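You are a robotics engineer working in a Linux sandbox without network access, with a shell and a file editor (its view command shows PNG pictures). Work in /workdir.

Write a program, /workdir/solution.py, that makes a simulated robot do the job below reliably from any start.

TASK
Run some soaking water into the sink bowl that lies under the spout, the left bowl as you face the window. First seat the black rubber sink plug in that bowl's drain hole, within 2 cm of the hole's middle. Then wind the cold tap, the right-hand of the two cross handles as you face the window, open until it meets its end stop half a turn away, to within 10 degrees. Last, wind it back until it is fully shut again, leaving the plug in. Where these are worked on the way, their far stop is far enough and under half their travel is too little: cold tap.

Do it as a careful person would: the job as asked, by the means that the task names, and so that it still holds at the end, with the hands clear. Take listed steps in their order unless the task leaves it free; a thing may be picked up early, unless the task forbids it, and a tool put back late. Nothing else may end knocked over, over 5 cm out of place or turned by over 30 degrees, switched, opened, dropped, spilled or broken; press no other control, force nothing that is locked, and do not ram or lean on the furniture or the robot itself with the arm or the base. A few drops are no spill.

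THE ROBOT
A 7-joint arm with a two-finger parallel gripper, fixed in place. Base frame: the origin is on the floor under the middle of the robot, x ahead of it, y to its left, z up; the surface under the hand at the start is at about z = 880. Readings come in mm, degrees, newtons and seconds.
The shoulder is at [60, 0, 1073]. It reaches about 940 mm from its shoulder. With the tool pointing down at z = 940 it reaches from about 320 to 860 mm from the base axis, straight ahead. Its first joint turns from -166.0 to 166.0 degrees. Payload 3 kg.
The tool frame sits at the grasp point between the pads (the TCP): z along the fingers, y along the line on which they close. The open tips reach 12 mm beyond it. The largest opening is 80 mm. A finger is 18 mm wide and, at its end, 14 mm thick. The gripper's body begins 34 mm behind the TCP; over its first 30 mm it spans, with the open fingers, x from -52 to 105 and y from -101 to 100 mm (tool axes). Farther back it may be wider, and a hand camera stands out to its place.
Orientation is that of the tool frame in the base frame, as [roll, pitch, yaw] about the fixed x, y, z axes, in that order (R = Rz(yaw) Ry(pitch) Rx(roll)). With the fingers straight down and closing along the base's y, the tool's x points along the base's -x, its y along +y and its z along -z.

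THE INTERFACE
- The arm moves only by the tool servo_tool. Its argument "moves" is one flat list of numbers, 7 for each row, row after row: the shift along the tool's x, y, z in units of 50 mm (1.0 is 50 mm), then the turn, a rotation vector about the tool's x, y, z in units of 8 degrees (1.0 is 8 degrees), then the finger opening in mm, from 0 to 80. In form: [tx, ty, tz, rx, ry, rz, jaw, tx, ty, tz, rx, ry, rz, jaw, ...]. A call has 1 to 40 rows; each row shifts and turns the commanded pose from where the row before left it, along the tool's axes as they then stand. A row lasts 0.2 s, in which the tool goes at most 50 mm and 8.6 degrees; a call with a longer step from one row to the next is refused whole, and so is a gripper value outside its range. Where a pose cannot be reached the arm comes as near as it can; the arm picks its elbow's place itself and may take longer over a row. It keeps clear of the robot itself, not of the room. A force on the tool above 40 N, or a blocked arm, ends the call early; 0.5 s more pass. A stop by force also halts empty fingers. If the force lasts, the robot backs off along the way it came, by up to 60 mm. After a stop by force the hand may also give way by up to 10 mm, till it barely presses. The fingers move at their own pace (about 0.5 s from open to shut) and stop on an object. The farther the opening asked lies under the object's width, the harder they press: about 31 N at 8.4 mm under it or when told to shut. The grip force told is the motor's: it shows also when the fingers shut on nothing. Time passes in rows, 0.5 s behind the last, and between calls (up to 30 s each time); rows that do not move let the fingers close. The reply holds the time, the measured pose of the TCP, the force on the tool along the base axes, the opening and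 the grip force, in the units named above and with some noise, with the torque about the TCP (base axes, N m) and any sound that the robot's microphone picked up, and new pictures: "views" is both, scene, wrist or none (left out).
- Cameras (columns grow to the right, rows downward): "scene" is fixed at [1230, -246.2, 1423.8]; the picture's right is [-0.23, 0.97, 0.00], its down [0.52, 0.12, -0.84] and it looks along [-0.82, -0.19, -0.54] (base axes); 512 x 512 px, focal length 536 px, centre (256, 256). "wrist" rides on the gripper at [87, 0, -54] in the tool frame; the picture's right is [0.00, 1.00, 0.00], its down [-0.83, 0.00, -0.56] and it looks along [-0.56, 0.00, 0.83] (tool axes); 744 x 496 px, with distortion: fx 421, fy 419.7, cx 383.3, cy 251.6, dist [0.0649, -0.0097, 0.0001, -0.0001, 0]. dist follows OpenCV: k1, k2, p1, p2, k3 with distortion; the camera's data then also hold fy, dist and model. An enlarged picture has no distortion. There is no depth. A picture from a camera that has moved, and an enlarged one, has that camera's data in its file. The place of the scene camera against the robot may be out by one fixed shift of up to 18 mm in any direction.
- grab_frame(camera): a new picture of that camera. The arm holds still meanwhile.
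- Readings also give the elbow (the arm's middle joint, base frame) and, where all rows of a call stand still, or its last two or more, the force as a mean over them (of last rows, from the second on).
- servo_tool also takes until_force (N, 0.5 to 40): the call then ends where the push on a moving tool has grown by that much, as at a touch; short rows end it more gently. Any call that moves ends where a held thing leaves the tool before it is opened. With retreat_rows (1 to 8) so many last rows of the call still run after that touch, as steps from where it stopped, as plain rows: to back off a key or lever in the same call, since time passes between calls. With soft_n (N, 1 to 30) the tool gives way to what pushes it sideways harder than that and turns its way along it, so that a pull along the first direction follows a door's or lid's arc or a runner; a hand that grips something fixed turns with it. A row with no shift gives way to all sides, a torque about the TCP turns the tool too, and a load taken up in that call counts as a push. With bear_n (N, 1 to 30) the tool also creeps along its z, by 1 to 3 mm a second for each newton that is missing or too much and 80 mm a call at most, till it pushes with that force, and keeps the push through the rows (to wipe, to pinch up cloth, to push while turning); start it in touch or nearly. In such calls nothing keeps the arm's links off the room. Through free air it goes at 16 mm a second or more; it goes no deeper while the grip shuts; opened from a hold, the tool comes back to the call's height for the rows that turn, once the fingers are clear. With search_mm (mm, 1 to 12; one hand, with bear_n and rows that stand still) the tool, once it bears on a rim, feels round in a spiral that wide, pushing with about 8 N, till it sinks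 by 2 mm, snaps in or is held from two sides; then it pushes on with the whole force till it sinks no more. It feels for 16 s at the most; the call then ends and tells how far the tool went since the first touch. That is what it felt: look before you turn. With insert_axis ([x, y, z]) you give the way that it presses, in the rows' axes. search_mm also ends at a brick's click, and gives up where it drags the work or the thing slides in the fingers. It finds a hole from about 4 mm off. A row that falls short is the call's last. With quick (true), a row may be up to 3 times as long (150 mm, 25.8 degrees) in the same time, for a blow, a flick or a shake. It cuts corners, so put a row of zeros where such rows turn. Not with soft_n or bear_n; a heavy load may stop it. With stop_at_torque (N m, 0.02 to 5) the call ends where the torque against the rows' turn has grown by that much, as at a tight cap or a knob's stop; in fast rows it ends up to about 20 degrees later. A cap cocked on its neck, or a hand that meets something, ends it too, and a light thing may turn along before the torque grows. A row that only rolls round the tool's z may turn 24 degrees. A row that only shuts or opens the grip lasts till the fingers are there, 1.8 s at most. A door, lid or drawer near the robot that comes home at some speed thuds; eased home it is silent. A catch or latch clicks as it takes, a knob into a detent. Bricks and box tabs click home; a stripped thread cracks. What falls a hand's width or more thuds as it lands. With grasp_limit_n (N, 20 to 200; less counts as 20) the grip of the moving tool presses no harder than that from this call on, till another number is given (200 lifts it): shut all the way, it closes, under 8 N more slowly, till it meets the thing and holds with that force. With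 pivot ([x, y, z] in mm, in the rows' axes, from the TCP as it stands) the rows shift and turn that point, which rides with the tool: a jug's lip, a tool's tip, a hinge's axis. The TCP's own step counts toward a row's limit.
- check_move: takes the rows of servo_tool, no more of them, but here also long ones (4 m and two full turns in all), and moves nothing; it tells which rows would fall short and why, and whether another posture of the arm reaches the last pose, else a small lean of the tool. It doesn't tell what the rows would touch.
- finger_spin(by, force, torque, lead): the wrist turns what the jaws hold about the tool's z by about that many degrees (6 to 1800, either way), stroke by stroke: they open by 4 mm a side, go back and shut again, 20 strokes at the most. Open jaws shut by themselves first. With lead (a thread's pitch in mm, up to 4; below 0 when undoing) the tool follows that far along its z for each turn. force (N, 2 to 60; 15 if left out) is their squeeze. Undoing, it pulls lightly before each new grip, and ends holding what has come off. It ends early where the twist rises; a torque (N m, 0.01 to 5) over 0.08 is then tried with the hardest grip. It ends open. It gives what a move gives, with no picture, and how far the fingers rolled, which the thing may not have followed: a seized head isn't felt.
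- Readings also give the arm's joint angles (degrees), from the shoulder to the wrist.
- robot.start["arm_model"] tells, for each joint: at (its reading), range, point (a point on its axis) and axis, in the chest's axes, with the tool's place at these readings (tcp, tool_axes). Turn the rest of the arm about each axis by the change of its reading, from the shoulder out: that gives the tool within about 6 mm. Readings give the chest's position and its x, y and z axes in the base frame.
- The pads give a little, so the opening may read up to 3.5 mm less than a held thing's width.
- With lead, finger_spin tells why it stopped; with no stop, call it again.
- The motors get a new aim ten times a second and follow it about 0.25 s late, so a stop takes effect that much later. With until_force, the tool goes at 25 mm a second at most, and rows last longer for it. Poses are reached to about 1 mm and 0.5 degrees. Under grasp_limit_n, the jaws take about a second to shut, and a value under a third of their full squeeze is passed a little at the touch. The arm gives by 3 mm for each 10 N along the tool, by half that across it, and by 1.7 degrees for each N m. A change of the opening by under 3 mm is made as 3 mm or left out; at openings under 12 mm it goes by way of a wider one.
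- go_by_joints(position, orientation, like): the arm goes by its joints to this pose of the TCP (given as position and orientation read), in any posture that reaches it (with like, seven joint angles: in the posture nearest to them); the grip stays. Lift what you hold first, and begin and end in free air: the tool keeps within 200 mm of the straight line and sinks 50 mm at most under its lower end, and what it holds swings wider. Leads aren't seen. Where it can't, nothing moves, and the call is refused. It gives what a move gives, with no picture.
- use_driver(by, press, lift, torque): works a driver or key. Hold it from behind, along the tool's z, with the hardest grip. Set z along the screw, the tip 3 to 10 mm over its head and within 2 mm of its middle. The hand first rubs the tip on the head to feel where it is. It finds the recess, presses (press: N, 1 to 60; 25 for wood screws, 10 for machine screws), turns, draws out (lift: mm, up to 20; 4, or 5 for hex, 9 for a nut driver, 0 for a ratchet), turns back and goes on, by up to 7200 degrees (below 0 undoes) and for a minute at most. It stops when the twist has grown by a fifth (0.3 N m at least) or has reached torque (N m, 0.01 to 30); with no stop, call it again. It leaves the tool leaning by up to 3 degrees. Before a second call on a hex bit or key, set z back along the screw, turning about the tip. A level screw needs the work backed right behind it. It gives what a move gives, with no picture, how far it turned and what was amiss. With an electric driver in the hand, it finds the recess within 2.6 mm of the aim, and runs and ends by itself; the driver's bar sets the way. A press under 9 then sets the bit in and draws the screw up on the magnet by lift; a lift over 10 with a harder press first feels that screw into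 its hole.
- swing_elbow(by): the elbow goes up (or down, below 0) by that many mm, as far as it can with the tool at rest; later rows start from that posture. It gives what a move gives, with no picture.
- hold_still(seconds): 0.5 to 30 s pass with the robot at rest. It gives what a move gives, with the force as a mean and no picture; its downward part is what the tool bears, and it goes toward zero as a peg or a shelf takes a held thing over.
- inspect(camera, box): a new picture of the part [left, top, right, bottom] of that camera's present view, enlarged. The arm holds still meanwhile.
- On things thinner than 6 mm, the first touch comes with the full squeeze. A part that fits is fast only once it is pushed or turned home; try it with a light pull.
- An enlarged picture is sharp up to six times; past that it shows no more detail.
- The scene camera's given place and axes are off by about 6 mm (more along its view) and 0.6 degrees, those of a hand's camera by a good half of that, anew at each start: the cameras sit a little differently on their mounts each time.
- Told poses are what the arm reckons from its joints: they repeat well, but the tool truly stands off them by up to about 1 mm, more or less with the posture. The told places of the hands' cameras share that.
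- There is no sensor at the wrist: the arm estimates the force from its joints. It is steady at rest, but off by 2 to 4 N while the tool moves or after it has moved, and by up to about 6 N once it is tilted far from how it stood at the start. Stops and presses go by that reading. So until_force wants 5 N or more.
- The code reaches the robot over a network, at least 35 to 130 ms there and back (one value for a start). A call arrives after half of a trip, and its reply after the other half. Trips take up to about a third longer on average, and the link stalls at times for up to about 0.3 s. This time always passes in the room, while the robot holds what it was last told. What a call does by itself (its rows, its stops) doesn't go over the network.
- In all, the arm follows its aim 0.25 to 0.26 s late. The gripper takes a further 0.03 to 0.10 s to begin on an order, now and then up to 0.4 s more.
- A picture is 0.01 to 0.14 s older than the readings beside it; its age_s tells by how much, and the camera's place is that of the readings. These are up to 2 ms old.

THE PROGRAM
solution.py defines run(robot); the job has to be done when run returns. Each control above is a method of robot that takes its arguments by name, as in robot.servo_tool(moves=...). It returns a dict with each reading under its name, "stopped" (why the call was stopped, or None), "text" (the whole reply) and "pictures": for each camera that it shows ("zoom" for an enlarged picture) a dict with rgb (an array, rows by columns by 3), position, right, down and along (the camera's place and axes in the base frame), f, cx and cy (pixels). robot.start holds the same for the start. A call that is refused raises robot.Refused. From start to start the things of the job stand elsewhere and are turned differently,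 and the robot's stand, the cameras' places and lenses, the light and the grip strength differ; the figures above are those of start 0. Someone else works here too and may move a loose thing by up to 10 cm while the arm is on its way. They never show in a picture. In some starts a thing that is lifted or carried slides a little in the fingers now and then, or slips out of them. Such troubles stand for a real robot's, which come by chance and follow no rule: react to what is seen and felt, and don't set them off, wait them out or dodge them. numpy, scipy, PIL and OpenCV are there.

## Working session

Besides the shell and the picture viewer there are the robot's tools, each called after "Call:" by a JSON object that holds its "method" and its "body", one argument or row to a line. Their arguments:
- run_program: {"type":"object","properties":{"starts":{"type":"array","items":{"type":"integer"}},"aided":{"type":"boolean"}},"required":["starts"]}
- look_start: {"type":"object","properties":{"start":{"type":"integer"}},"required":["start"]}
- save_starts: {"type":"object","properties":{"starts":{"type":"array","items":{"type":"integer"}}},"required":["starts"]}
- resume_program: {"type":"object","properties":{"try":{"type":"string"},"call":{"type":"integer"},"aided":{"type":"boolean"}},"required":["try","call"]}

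Start 0 reads:
clock: 0.0
position: [444.6, -183.2, 1259.1]
orientation: [-180.0, 0.0, -180.0]
wrist_force: [0.0, 0.0, 0.0]
wrist_torque: [0.0, 0.0, 0.0]
width: 79.9
grip_force: 0.1
joint angles: [-22.0, -23.2, -2.7, 115.0, -1.1, 88.2, -24.4]
elbow: [13.0, 14.9, 1396.0]
chest position: [0.1, 0.0, 1072.9]
chest axes: [[1.0, 0.0002, 0.0], [-0.0002, 1.0, 0.0], [0.0, 0.0, 1.0]]
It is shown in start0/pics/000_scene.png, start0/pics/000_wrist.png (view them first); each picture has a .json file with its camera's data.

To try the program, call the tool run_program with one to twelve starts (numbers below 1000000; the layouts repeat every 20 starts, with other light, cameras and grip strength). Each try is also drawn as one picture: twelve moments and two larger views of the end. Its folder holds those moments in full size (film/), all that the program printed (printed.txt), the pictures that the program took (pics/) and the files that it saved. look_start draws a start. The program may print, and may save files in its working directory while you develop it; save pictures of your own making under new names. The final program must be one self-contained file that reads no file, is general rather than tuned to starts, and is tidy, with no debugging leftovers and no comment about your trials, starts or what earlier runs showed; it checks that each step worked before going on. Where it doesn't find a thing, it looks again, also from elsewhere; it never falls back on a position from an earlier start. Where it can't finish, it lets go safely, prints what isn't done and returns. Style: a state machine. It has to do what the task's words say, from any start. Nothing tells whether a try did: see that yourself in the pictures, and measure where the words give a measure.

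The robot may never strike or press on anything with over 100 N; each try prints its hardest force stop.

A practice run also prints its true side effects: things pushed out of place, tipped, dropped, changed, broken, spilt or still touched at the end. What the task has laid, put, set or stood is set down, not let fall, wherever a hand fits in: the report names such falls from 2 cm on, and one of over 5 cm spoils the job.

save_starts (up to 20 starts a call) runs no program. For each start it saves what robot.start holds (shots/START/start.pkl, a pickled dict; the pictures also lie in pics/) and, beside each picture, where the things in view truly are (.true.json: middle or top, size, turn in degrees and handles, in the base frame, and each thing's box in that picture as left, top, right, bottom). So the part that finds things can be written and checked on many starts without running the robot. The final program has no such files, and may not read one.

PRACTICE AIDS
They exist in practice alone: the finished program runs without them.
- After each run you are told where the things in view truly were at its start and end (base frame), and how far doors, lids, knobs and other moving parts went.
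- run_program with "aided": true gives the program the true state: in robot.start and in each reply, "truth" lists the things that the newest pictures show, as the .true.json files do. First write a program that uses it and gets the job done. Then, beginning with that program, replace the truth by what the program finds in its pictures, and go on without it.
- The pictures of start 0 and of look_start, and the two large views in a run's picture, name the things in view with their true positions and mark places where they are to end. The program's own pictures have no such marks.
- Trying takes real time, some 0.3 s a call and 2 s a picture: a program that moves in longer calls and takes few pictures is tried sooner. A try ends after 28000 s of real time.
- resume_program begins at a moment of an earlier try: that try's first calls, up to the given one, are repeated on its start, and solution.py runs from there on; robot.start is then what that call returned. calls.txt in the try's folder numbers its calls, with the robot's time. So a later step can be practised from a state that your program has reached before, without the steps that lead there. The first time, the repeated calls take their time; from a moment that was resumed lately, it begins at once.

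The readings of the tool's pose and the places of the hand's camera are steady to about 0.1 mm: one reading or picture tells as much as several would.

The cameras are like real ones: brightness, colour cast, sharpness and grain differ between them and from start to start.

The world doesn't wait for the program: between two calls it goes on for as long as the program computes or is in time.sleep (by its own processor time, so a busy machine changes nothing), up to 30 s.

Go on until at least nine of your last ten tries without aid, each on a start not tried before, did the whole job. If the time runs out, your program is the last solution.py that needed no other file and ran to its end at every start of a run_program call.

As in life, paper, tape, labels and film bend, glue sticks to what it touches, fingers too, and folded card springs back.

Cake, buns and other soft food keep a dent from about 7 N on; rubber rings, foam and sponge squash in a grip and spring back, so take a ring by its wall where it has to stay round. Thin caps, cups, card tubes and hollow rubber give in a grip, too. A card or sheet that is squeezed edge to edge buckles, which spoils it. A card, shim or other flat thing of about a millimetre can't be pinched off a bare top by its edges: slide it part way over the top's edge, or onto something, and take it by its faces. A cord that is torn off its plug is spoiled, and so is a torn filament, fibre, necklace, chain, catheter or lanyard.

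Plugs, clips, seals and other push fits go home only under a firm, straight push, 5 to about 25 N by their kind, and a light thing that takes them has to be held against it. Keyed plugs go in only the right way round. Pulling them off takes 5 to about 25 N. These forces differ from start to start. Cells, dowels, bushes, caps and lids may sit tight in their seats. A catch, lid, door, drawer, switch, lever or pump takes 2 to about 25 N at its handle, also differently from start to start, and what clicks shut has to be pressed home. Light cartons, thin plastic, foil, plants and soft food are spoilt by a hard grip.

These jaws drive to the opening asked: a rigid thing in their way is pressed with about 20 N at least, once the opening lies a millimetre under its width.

```bash
cd /workdir; ls -laR . | head -50; cat start0/pics/*.json; nproc; free -g; python3 -c "import cv2, scipy, numpy, sys; print(cv2.__version__, scipy.__version__, numpy.__version__, sys.version)"
```

```text
.:
total 16
drwxr-xr-x  4 agent agent 4096 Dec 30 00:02 .
drwxr-xr-x 22 root  root  4096 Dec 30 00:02 ..
drwxr-xr-x  2 agent agent 4096 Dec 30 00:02 pics
drwxr-xr-x  3 agent agent 4096 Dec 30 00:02 start0

./pics:
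total 8
drwxr-xr-x 2 agent agent 4096 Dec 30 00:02 .
drwxr-xr-x 4 agent agent 4096 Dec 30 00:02 ..

./start0:
total 12
drwxr-xr-x 3 agent agent 4096 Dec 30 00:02 .
drwxr-xr-x 4 agent agent 4096 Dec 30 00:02 ..
drwxr-xr-x 2 agent agent 4096 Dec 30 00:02 pics

./start0/pics:
total 928
drwxr-xr-x 2 agent agent   4096 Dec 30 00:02 .
drwxr-xr-x 3 agent agent   4096 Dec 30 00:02 ..
-rw-r--r-- 1 agent agent    198 Jan  1  1970 000_scene.json
-rw-r--r-- 1 agent agent 388844 Jan  1  1970 000_scene.png
-rw-r--r-- 1 agent agent    274 Jan  1  1970 000_wrist.json
-rw-r--r-- 1 agent agent 544136 Jan  1  1970 000_wrist.png
{"position": [1230.0, -246.2, 1423.8], "right": [-0.2263, 0.9741, 0.0], "down": [0.5215, 0.1211, -0.8446], "along": [-0.8227, -0.1911, -0.5354], "f": 536.5, "cx": 256.0, "cy": 256.0, "age_s": 0.025}{"position": [358.4, -182.3, 1312.6], "right": [0.0008, 1.0, -0.0017], "down": [0.8259, 0.0003, 0.5638], "along": [0.5638, -0.0019, -0.8259], "f": 421.0, "cx": 383.3, "cy": 251.6, "fy": 419.7, "dist": [0.0649, -0.0097, 0.0001, -0.0001, 0], "model": "radial", "age_s": 0.035}2
               total        used        free      shared  buff/cache   available
Mem:               3           0           3           0           0           3
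Swap:              0           0           0
4.12.0 1.16.1 2.3.5 3.13.15 (main, Aug  5 2026, 12:25:43) [GCC 15.3.0]
```

View /workdir/start0/pics/000_scene.png

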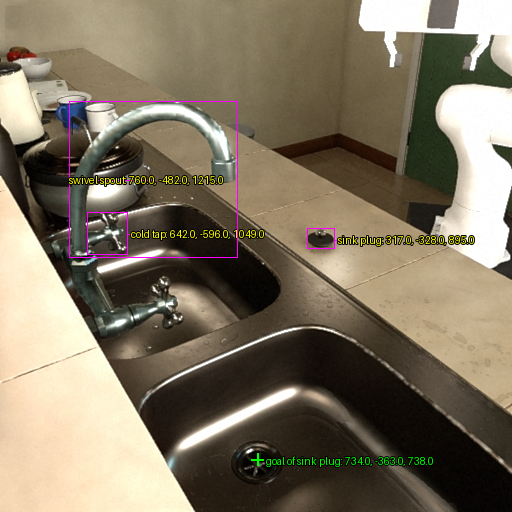

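View /workdir/start0/pics/000_wrist.png

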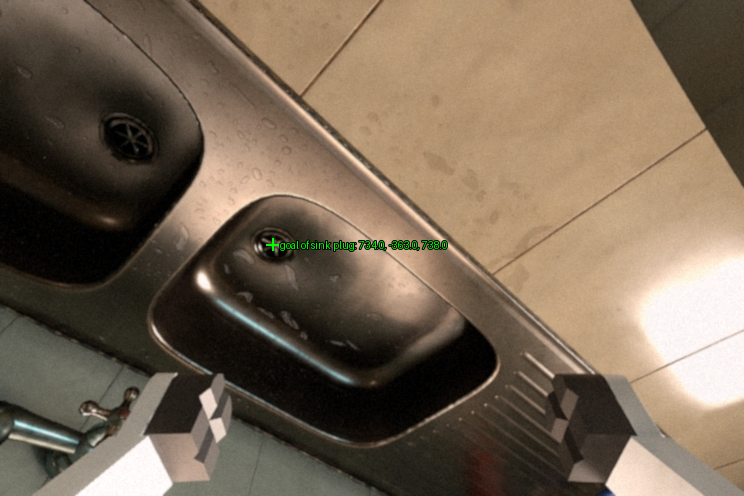

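Call:
{"method": "save_starts", "body": {
  "starts": [0,1,2,3,4,5,6,7,8,9,10,11,12,13,14,15,16,17,18,19]
}}

```text
shots/0: start.pkl, pics/000_scene.true.json, pics/000_wrist.true.json
shots/1: start.pkl, pics/000_scene.true.json, pics/000_wrist.true.json
shots/2: start.pkl, pics/000_scene.true.json, pics/000_wrist.true.json
shots/3: start.pkl, pics/000_scene.true.json, pics/000_wrist.true.json
shots/4: start.pkl, pics/000_scene.true.json, pics/000_wrist.true.json
shots/5: start.pkl, pics/000_scene.true.json, pics/000_wrist.true.json
shots/6: start.pkl, pics/000_scene.true.json, pics/000_wrist.true.json
shots/7: start.pkl, pics/000_scene.true.json, pics/000_wrist.true.json
shots/8: start.pkl, pics/000_scene.true.json, pics/000_wrist.true.json
shots/9: start.pkl, pics/000_scene.true.json, pics/000_wrist.true.json
shots/10: start.pkl, pics/000_scene.true.json, pics/000_wrist.true.json
shots/11: start.pkl, pics/000_scene.true.json, pics/000_wrist.true.json
shots/12: start.pkl, pics/000_scene.true.json, pics/000_wrist.true.json
shots/13: start.pkl, pics/000_scene.true.json, pics/000_wrist.true.json
shots/14: start.pkl, pics/000_scene.true.json, pics/000_wrist.true.json
shots/15: start.pkl, pics/000_scene.true.json, pics/000_wrist.true.json
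shots/16: start.pkl, pics/000_scene.true.json, pics/000_wrist.true.json
shots/17: start.pkl, pics/000_scene.true.json, pics/000_wrist.true.json
shots/18: start.pkl, pics/000_scene.true.json, pics/000_wrist.true.json
shots/19: start.pkl, pics/000_scene.true.json, pics/000_wrist.true.json
```

```bash
cd /workdir; ls -R shots/0; cat shots/0/pics/*.true.json; echo; python3 -c "
import pickle
d=pickle.load(open('shots/0/start.pkl','rb'))
for k,v in d.items():
    if k=='pictures':
        for c,p in v.items(): print(c,{kk:(vv if kk!='rgb' else vv.shape) for kk,vv in p.items()})
    else: print(k,':',v)
"
for i in $(seq 0 19); do echo $i; cat shots/$i/pics/000_scene.true.json; echo; done
```

```text
shots/0:
pics
start.pkl

shots/0/pics:
000_scene.json
000_scene.png
000_scene.true.json
000_wrist.json
000_wrist.png
000_wrist.true.json
{"time_s": 0.0, "things": [{"name": "sink plug", "centre": [317.0, -328.0, 895.0], "size": [54.0, 54.0, 30.0], "yaw": -36.0, "tilt": 0, "foot_top_z": [880.0, 910.0], "handles": [[317.0, -328.0, 905.0]], "box": [307, 228, 334, 248]}, {"name": "left bowl plug hole", "top": [734.0, -363.0, 738.0], "size": [42.0, 42.0], "yaw": -135.0}, {"name": "cold tap", "centre": [642.0, -596.0, 1049.0], "handles": [[635.0, -590.0, 1049.0]], "moves": "turns", "axis": [-0.71, 0.71, 0.0], "pivot": [682.0, -636.0, 1049.0], "now": 0.0, "shut_open": [0.0, 180.0], "box": [87, 212, 127, 254]}, {"name": "swivel spout", "centre": [760.0, -482.0, 1215.0], "handles": [[762.0, -465.0, 1261.0]], "moves": "turns", "axis": [0.0, 0.0, 1.0], "pivot": [749.0, -569.0, 1088.0], "now": 0.0, "shut_open": [0.0, 104.0], "box": [69, 101, 237, 257]}]}{"time_s": 0.0, "things": [{"name": "sink plug", "centre": [317.0, -328.0, 895.0], "size": [54.0, 54.0, 30.0], "yaw": -36.0, "tilt": 0, "foot_top_z":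 [880.0, 910.0], "handles": [[317.0, -328.0, 905.0]]}, {"name": "left bowl plug hole", "top": [734.0, -363.0, 738.0], "size": [42.0, 42.0], "yaw": -135.0}, {"name": "cold tap", "centre": [642.0, -596.0, 1049.0], "handles": [[635.0, -590.0, 1049.0]], "moves": "turns", "axis": [-0.71, 0.71, 0.0], "pivot": [682.0, -636.0, 1049.0], "now": 0.0, "shut_open": [0.0, 180.0]}, {"name": "swivel spout", "centre": [760.0, -482.0, 1215.0], "handles": [[762.0, -465.0, 1261.0]], "moves": "turns", "axis": [0.0, 0.0, 1.0], "pivot": [749.0, -569.0, 1088.0], "now": 0.0, "shut_open": [0.0, 104.0]}]}
stopped : None
text : clock: 0.0
position: [444.6, -183.2, 1259.1]
orientation: [-180.0, 0.0, -180.0]
wrist_force: [0.0, 0.0, 0.0]
wrist_torque: [0.0, 0.0, 0.0]
width: 79.9
grip_force: 0.1
joint angles: [-22.0, -23.2, -2.7, 115.0, -1.1, 88.2, -24.4]
elbow: [13.0, 14.9, 1396.0]
chest position: [0.1, 0.0, 1072.9]
chest axes: [[1.0, 0.0002, 0.0], [-0.0002, 1.0, 0.0], [0.0, 0.0, 1.0]]
clock : 0.0
position : [444.6, -183.2, 1259.1]
orientation : [-180.0, 0.0, -180.0]
wrist_force : [0.0, 0.0, 0.0]
wrist_torque : [0.0, 0.0, 0.0]
width : 79.9
grip_force : 0.1
joint angles : [-22.0, -23.2, -2.7, 115.0, -1.1, 88.2, -24.4]
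elbow : [13.0, 14.9, 1396.0]
chest position : [0.1, 0.0, 1072.9]
chest axes : [[1.0, 0.0002, 0.0], [-0.0002, 1.0, 0.0], [0.0, 0.0, 1.0]]
scene {'position': array([1230. , -246.2, 1423.8]), 'right': array([-0.2263,  0.9741,  0.    ]), 'down': array([ 0.5215,  0.1211, -0.8446]), 'along': array([-0.8227, -0.1911, -0.5354]), 'f': 536.5, 'cx': 256.0, 'cy': 256.0, 'age_s': 0.025, 'rgb': (512, 512, 3)}
wrist {'position': array([ 358.4, -182.3, 1312.6]), 'right': array([ 8.0e-04,  1.0e+00, -1.7e-03]), 'down': array([8.259e-01, 3.000e-04, 5.638e-01]), 'along': array([ 0.5638, -0.0019, -0.8259]), 'f': 421.0, 'cx': 383.3, 'cy': 251.6, 'fy': 419.7, 'dist': array([ 0.0649, -0.0097,  0.0001, -0.0001,  0.    ]), 'model': 'radial', 'age_s': 0.035, 'rgb': (496, 744, 3)}
arm_model : {'at': [-21.98, -23.19, -2.74, 114.99, -1.06, 88.18, -24.45], 'range': [[-164.0, 164.0], [-99.0, 99.0], [-164.0, 164.0], [6.0, 174.0], [-164.0, 164.0], [-33.0, 179.0], [-209.0, 119.0]], 'point': [[60.0, 0.0, 0.0], [60.0, 0.0, 0.0], [-55.4, 46.6, 290.5], [13.4, 14.6, 322.9], [364.5, -146.9, 393.1], [364.5, -146.9, 393.1], [444.6, -183.3, 286.1]], 'axis': [[0.0, 0.0, 1.0], [0.3742, 0.9273, 0.0], [-0.3651, 0.1473, 0.9192], [0.4145, 0.9098, 0.0188], [0.9098, -0.4139, -0.0319], [0.4141, 0.9102, 0.0003], [0.0, 0.0003, -1.0]], 'slides': [False, False, False, False, False, False, False], 'tcp': [444.6, -183.2, 186.1], 'tool_axes': [[-1.0, 0.0003, 0.0], [0.0003, 1.0, 0.0003], [0.0, 0.0003, -1.0]]}
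0
{"time_s": 0.0, "things": [{"name": "sink plug", "centre": [317.0, -328.0, 895.0], "size": [54.0, 54.0, 30.0], "yaw": -36.0, "tilt": 0, "foot_top_z": [880.0, 910.0], "handles": [[317.0, -328.0, 905.0]], "box": [307, 228, 334, 248]}, {"name": "left bowl plug hole", "top": [734.0, -363.0, 738.0], "size": [42.0, 42.0], "yaw": -135.0}, {"name": "cold tap", "centre": [642.0, -596.0, 1049.0], "handles": [[635.0, -590.0, 1049.0]], "moves": "turns", "axis": [-0.71, 0.71, 0.0], "pivot": [682.0, -636.0, 1049.0], "now": 0.0, "shut_open": [0.0, 180.0], "box": [87, 212, 127, 254]}, {"name": "swivel spout", "centre": [760.0, -482.0, 1215.0], "handles": [[762.0, -465.0, 1261.0]], "moves": "turns", "axis": [0.0, 0.0, 1.0], "pivot": [749.0, -569.0, 1088.0], "now": 0.0, "shut_open": [0.0, 104.0], "box": [69, 101, 237, 257]}]}
1
{"time_s": 0.0, "things": [{"name": "sink plug", "centre": [218.0, -344.0, 895.0], "size": [54.0, 54.0, 30.0], "yaw": 167.0, "tilt": 0, "foot_top_z": [880.0, 910.0], "handles": [[218.0, -344.0, 905.0]], "box": [340, 278, 365, 297]}, {"name": "left bowl plug hole", "top": [212.0, -726.0, 738.0], "size": [42.0, 42.0], "yaw": 180.0}, {"name": "cold tap", "centre": [-18.0, -826.0, 1049.0], "handles": [[-18.0, -816.0, 1049.0]], "moves": "turns", "axis": [0.0, 1.0, 0.0], "pivot": [-18.0, -882.0, 1049.0], "now": 0.0, "shut_open": [0.0, 180.0], "box": [64, 223, 99, 258]}]}
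2
{"time_s": 0.0, "things": [{"name": "sink plug", "centre": [118.0, -427.0, 895.0], "size": [54.0, 54.0, 30.0], "yaw": 146.0, "tilt": 0, "foot_top_z": [880.0, 910.0], "handles": [[118.0, -427.0, 905.0]], "box": [327, 255, 358, 277]}, {"name": "left bowl plug hole", "top": [262.0, -726.0, 738.0], "size": [42.0, 42.0], "yaw": 180.0}, {"name": "cold tap", "centre": [32.0, -826.0, 1049.0], "handles": [[32.0, -816.0, 1049.0]], "moves": "turns", "axis": [0.0, 1.0, 0.0], "pivot": [32.0, -882.0, 1049.0], "now": 0.0, "shut_open": [0.0, 180.0], "box": [62, 210, 108, 256]}, {"name": "swivel spout", "centre": [196.0, -828.0, 1215.0], "handles": [[210.0, -818.0, 1261.0]], "moves": "turns", "axis": [0.0, 0.0, 1.0], "pivot": [127.0, -882.0, 1088.0], "now": 0.0, "shut_open": [0.0, 104.0], "box": [42, 156, 193, 274]}, {"name": "hot tap", "centre": [208.0, -826.0, 1036.0], "handles": [[208.0, -816.0, 1036.0]], "moves": "turns", "axis": [0.0, 1.0, 0.0], "pivot": [208.0, -882.0, 1036.0], "now": 0.0, "shut_open": [0.0, 180.0], "box": [98, 298, 151, 345]}]}
3
{"time_s": 0.0, "things": [{"name": "sink plug", "centre": [197.0, -402.0, 895.0], "size": [54.0, 54.0, 30.0], "yaw": -11.0, "tilt": 0, "foot_top_z": [880.0, 910.0], "handles": [[197.0, -402.0, 905.0]], "box": [234, 201, 254, 216]}, {"name": "left bowl plug hole", "top": [699.0, -328.0, 738.0], "size": [42.0, 42.0], "yaw": -135.0}, {"name": "cold tap", "centre": [606.0, -561.0, 1049.0], "handles": [[600.0, -554.0, 1049.0]], "moves": "turns", "axis": [-0.71, 0.71, 0.0], "pivot": [646.0, -601.0, 1049.0], "now": 0.0, "shut_open": [0.0, 180.0], "box": [62, 237, 100, 275]}]}
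4
{"time_s": 0.0, "things": [{"name": "sink plug", "centre": [113.0, -380.0, 895.0], "size": [54.0, 54.0, 30.0], "yaw": -23.0, "tilt": 0, "foot_top_z": [880.0, 910.0], "handles": [[113.0, -380.0, 905.0]], "box": [192, 238, 223, 264]}, {"name": "left bowl plug hole", "top": [212.0, -726.0, 738.0], "size": [42.0, 42.0], "yaw": -180.0}, {"name": "cold tap", "centre": [-18.0, -826.0, 1049.0], "handles": [[-18.0, -816.0, 1049.0]], "moves": "turns", "axis": [0.0, 1.0, 0.0], "pivot": [-18.0, -882.0, 1049.0], "now": 0.0, "shut_open": [0.0, 180.0], "box": [369, 427, 427, 485]}]}
5
{"time_s": 0.0, "things": [{"name": "sink plug", "centre": [265.0, 181.0, 895.0], "size": [54.0, 54.0, 30.0], "yaw": -30.0, "tilt": 0, "foot_top_z": [880.0, 910.0], "handles": [[265.0, 181.0, 905.0]], "box": [343, 252, 365, 270]}, {"name": "left bowl plug hole", "top": [726.0, 312.0, 738.0], "size": [42.0, 42.0], "yaw": -90.0}, {"name": "cold tap", "centre": [826.0, 82.0, 1049.0], "handles": [[816.0, 82.0, 1049.0]], "moves": "turns", "axis": [-1.0, 0.0, 0.0], "pivot": [882.0, 82.0, 1049.0], "now": 0.0, "shut_open": [0.0, 180.0], "box": [87, 218, 112, 252]}, {"name": "swivel spout", "centre": [828.0, 247.0, 1215.0], "handles": [[818.0, 260.0, 1261.0]], "moves": "turns", "axis": [0.0, 0.0, 1.0], "pivot": [882.0, 177.0, 1088.0], "now": 0.0, "shut_open": [0.0, 104.0], "box": [46, 223, 124, 285]}]}
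6
{"time_s": 0.0, "things": [{"name": "sink plug", "centre": [319.0, -116.0, 895.0], "size": [54.0, 54.0, 30.0], "yaw": -74.0, "tilt": 0, "foot_top_z": [880.0, 910.0], "handles": [[319.0, -116.0, 905.0]], "box": [331, 221, 356, 239]}, {"name": "left bowl plug hole", "top": [726.0, 112.0, 738.0], "size": [42.0, 42.0], "yaw": -90.0}, {"name": "cold tap", "centre": [826.0, -118.0, 1049.0], "handles": [[816.0, -118.0, 1049.0]], "moves": "turns", "axis": [-1.0, 0.0, 0.0], "pivot": [882.0, -118.0, 1049.0], "now": 0.0, "shut_open": [0.0, 180.0], "box": [73, 234, 116, 276]}]}
7
{"time_s": 0.0, "things": [{"name": "sink plug", "centre": [532.0, -143.0, 895.0], "size": [54.0, 54.0, 30.0], "yaw": 148.0, "tilt": 0, "foot_top_z": [880.0, 910.0], "handles": [[532.0, -143.0, 905.0]], "box": [230, 425, 270, 459]}, {"name": "left bowl plug hole", "top": [663.0, -434.0, 738.0], "size": [42.0, 42.0], "yaw": -135.0}, {"name": "cold tap", "centre": [571.0, -667.0, 1049.0], "handles": [[564.0, -660.0, 1049.0]], "moves": "turns", "axis": [-0.71, 0.71, 0.0], "pivot": [611.0, -707.0, 1049.0], "now": 0.0, "shut_open": [0.0, 180.0], "box": [53, 165, 90, 202]}]}
8
{"time_s": 0.0, "things": [{"name": "sink plug", "centre": [290.0, -98.0, 895.0], "size": [54.0, 54.0, 30.0], "yaw": 103.0, "tilt": 0, "foot_top_z": [880.0, 910.0], "handles": [[290.0, -98.0, 905.0]], "box": [333, 259, 356, 275]}, {"name": "left bowl plug hole", "top": [776.0, 62.0, 738.0], "size": [42.0, 42.0], "yaw": -90.0}, {"name": "cold tap", "centre": [876.0, -168.0, 1049.0], "handles": [[866.0, -168.0, 1049.0]], "moves": "turns", "axis": [-1.0, 0.0, 0.0], "pivot": [932.0, -168.0, 1049.0], "now": 0.0, "shut_open": [0.0, 180.0], "box": [53, 208, 85, 238]}]}
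9
{"time_s": 0.0, "things": [{"name": "sink plug", "centre": [404.0, -36.0, 895.0], "size": [54.0, 54.0, 30.0], "yaw": 42.0, "tilt": 0, "foot_top_z": [880.0, 910.0], "handles": [[404.0, -36.0, 905.0]], "box": [299, 235, 326, 254]}, {"name": "left bowl plug hole", "top": [726.0, 162.0, 738.0], "size": [42.0, 42.0], "yaw": -90.0}, {"name": "cold tap", "centre": [825.0, -68.0, 1049.0], "handles": [[816.0, -68.0, 1049.0]], "moves": "turns", "axis": [-1.0, 0.0, 0.0], "pivot": [882.0, -68.0, 1049.0], "now": 0.0, "shut_open": [0.0, 180.0], "box": [57, 203, 96, 244]}]}
10
{"time_s": 0.0, "things": [{"name": "sink plug", "centre": [566.0, -119.0, 895.0], "size": [54.0, 54.0, 30.0], "yaw": 0.0, "tilt": 0, "foot_top_z": [880.0, 910.0], "handles": [[566.0, -119.0, 905.0]], "box": [249, 202, 279, 225]}, {"name": "left bowl plug hole", "top": [699.0, -399.0, 738.0], "size": [42.0, 42.0], "yaw": -135.0}, {"name": "cold tap", "centre": [606.0, -632.0, 1049.0], "handles": [[600.0, -625.0, 1049.0]], "moves": "turns", "axis": [-0.71, 0.71, 0.0], "pivot": [646.0, -672.0, 1049.0], "now": 0.0, "shut_open": [0.0, 180.0], "box": [334, 433, 395, 493]}]}
11
{"time_s": 0.0, "things": [{"name": "sink plug", "centre": [305.0, -123.0, 895.0], "size": [54.0, 54.0, 30.0], "yaw": -70.0, "tilt": 0, "foot_top_z": [880.0, 910.0], "handles": [[305.0, -123.0, 905.0]], "box": [329, 228, 354, 246]}, {"name": "left bowl plug hole", "top": [726.0, 112.0, 738.0], "size": [42.0, 42.0], "yaw": -90.0}, {"name": "cold tap", "centre": [825.0, -118.0, 1049.0], "handles": [[816.0, -118.0, 1049.0]], "moves": "turns", "axis": [-1.0, 0.0, 0.0], "pivot": [882.0, -118.0, 1049.0], "now": 0.0, "shut_open": [0.0, 180.0], "box": [62, 236, 105, 278]}]}
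12
{"time_s": 0.0, "things": [{"name": "sink plug", "centre": [331.0, 139.0, 895.0], "size": [54.0, 54.0, 30.0], "yaw": -84.0, "tilt": 0, "foot_top_z": [880.0, 910.0], "handles": [[331.0, 139.0, 905.0]], "box": [299, 317, 325, 336]}, {"name": "left bowl plug hole", "top": [575.0, 593.0, 738.0], "size": [42.0, 42.0], "yaw": -45.0}, {"name": "cold tap", "centre": [808.0, 501.0, 1049.0], "handles": [[802.0, 494.0, 1049.0]], "moves": "turns", "axis": [-0.71, -0.71, 0.0], "pivot": [848.0, 541.0, 1049.0], "now": 0.0, "shut_open": [0.0, 180.0], "box": [47, 204, 76, 230]}]}
13
{"time_s": 0.0, "things": [{"name": "sink plug", "centre": [286.0, -397.0, 895.0], "size": [54.0, 54.0, 30.0], "yaw": -111.0, "tilt": 0, "foot_top_z": [880.0, 910.0], "handles": [[286.0, -397.0, 905.0]], "box": [246, 411, 281, 442]}, {"name": "left bowl plug hole", "top": [262.0, -776.0, 738.0], "size": [42.0, 42.0], "yaw": -180.0}, {"name": "cold tap", "centre": [32.0, -876.0, 1049.0], "handles": [[32.0, -866.0, 1049.0]], "moves": "turns", "axis": [0.0, 1.0, 0.0], "pivot": [32.0, -932.0, 1049.0], "now": 0.0, "shut_open": [0.0, 180.0], "box": [69, 173, 103, 206]}, {"name": "swivel spout", "centre": [197.0, -878.0, 1215.0], "handles": [[210.0, -868.0, 1261.0]], "moves": "turns", "axis": [0.0, 0.0, 1.0], "pivot": [127.0, -932.0, 1088.0], "now": 0.0, "shut_open": [0.0, 104.0], "box": [0, 126, 33, 193]}]}
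14
{"time_s": 0.0, "things": [{"name": "sink plug", "centre": [270.0, -130.0, 895.0], "size": [54.0, 54.0, 30.0], "yaw": -165.0, "tilt": 0, "foot_top_z": [880.0, 910.0], "handles": [[270.0, -130.0, 905.0]], "box": [385, 381, 424, 411]}, {"name": "left bowl plug hole", "top": [699.0, -328.0, 738.0], "size": [42.0, 42.0], "yaw": -135.0}, {"name": "cold tap", "centre": [606.0, -561.0, 1049.0], "handles": [[600.0, -554.0, 1049.0]], "moves": "turns", "axis": [-0.71, 0.71, 0.0], "pivot": [646.0, -601.0, 1049.0], "now": 0.0, "shut_open": [0.0, 180.0], "box": [68, 174, 109, 215]}]}
15
{"time_s": 0.0, "things": [{"name": "sink plug", "centre": [429.0, -292.0, 895.0], "size": [54.0, 54.0, 30.0], "yaw": 107.0, "tilt": 0, "foot_top_z": [880.0, 910.0], "handles": [[429.0, -292.0, 905.0]], "box": [299, 259, 325, 278]}, {"name": "left bowl plug hole", "top": [726.0, 112.0, 738.0], "size": [42.0, 42.0], "yaw": -90.0}, {"name": "cold tap", "centre": [826.0, -118.0, 1049.0], "handles": [[816.0, -118.0, 1049.0]], "moves": "turns", "axis": [-1.0, 0.0, 0.0], "pivot": [882.0, -118.0, 1049.0], "now": 0.0, "shut_open": [0.0, 180.0], "box": [71, 185, 106, 217]}, {"name": "swivel spout", "centre": [828.0, 47.0, 1215.0], "handles": [[818.0, 60.0, 1261.0]], "moves": "turns", "axis": [0.0, 0.0, 1.0], "pivot": [882.0, -23.0, 1088.0], "now": 0.0, "shut_open": [0.0, 104.0], "box": [0, 121, 32, 199]}, {"name": "hot tap", "centre": [826.0, 58.0, 1036.0], "handles": [[816.0, 58.0, 1036.0]], "moves": "turns", "axis": [-1.0, 0.0, 0.0], "pivot": [882.0, 58.0, 1036.0], "now": 0.0, "shut_open": [0.0, 180.0], "box": [0, 231, 44, 271]}]}
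16
{"time_s": 0.0, "things": [{"name": "sink plug", "centre": [335.0, -260.0, 895.0], "size": [54.0, 54.0, 30.0], "yaw": -87.0, "tilt": 0, "foot_top_z": [880.0, 910.0], "handles": [[335.0, -260.0, 905.0]], "box": [315, 192, 337, 210]}, {"name": "left bowl plug hole", "top": [726.0, 112.0, 738.0], "size": [42.0, 42.0], "yaw": -90.0}, {"name": "cold tap", "centre": [826.0, -118.0, 1049.0], "handles": [[816.0, -118.0, 1049.0]], "moves": "turns", "axis": [-1.0, 0.0, 0.0], "pivot": [882.0, -118.0, 1049.0], "now": 0.0, "shut_open": [0.0, 180.0], "box": [88, 235, 123, 276]}, {"name": "swivel spout", "centre": [828.0, 47.0, 1215.0], "handles": [[818.0, 60.0, 1261.0]], "moves": "turns", "axis": [0.0, 0.0, 1.0], "pivot": [882.0, -23.0, 1088.0], "now": 0.0, "shut_open": [0.0, 104.0], "box": [54, 266, 152, 345]}]}
17
{"time_s": 0.0, "things": [{"name": "sink plug", "centre": [429.0, -105.0, 895.0], "size": [54.0, 54.0, 30.0], "yaw": 159.0, "tilt": 0, "foot_top_z": [880.0, 910.0], "handles": [[429.0, -105.0, 905.0]], "box": [312, 279, 337, 298]}, {"name": "left bowl plug hole", "top": [699.0, -328.0, 738.0], "size": [42.0, 42.0], "yaw": -135.0}, {"name": "cold tap", "centre": [606.0, -561.0, 1049.0], "handles": [[600.0, -554.0, 1049.0]], "moves": "turns", "axis": [-0.71, 0.71, 0.0], "pivot": [646.0, -601.0, 1049.0], "now": 0.0, "shut_open": [0.0, 180.0], "box": [60, 223, 94, 256]}]}
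18
{"time_s": 0.0, "things": [{"name": "sink plug", "centre": [424.0, -136.0, 895.0], "size": [54.0, 54.0, 30.0], "yaw": -146.0, "tilt": 0, "foot_top_z": [880.0, 910.0], "handles": [[424.0, -136.0, 905.0]], "box": [295, 211, 323, 231]}, {"name": "left bowl plug hole", "top": [726.0, 162.0, 738.0], "size": [42.0, 42.0], "yaw": -90.0}, {"name": "cold tap", "centre": [826.0, -68.0, 1049.0], "handles": [[816.0, -68.0, 1049.0]], "moves": "turns", "axis": [-1.0, 0.0, 0.0], "pivot": [882.0, -68.0, 1049.0], "now": 0.0, "shut_open": [0.0, 180.0], "box": [90, 213, 142, 259]}, {"name": "swivel spout", "centre": [828.0, 97.0, 1215.0], "handles": [[818.0, 110.0, 1261.0]], "moves": "turns", "axis": [0.0, 0.0, 1.0], "pivot": [882.0, 27.0, 1088.0], "now": 0.0, "shut_open": [0.0, 104.0], "box": [90, 108, 282, 270]}]}
19
{"time_s": 0.0, "things": [{"name": "sink plug", "centre": [351.0, -289.0, 895.0], "size": [54.0, 54.0, 30.0], "yaw": -68.0, "tilt": 0, "foot_top_z": [880.0, 910.0], "handles": [[351.0, -289.0, 905.0]], "box": [309, 231, 333, 249]}, {"name": "left bowl plug hole", "top": [726.0, 12.0, 738.0], "size": [42.0, 42.0], "yaw": -90.0}, {"name": "cold tap", "centre": [826.0, -218.0, 1049.0], "handles": [[816.0, -218.0, 1049.0]], "moves": "turns", "axis": [-1.0, 0.0, 0.0], "pivot": [882.0, -218.0, 1049.0], "now": 0.0, "shut_open": [0.0, 180.0], "box": [81, 200, 99, 237]}, {"name": "swivel spout", "centre": [828.0, -53.0, 1215.0], "handles": [[818.0, -40.0, 1261.0]], "moves": "turns", "axis": [0.0, 0.0, 1.0], "pivot": [882.0, -123.0, 1088.0], "now": 0.0, "shut_open": [0.0, 104.0], "box": [16, 162, 85, 242]}]}
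```

```bash
cd /workdir; mkdir -p dev; python3 -c "
import pickle, numpy as np, cv2
S=[pickle.load(open(f'shots/{i}/start.pkl','rb')) for i in range(20)]
for cam,n in (('scene',5),('wrist',4)):
    ims=[s['pictures'][cam]['rgb'][:,:,::-1].copy() for s in S]
    for i,im in enumerate(ims): cv2.putText(im,str(i),(5,30),0,1,(0,255,0),2)
    M=np.vstack([np.hstack(ims[r*n:(r+1)*n]) for r in range(20//n)])
    cv2.imwrite(f'dev/all_{cam}.png',cv2.resize(M,None,fx=.7,fy=.7,interpolation=cv2.INTER_AREA))
"
```

```text
(no output)
```

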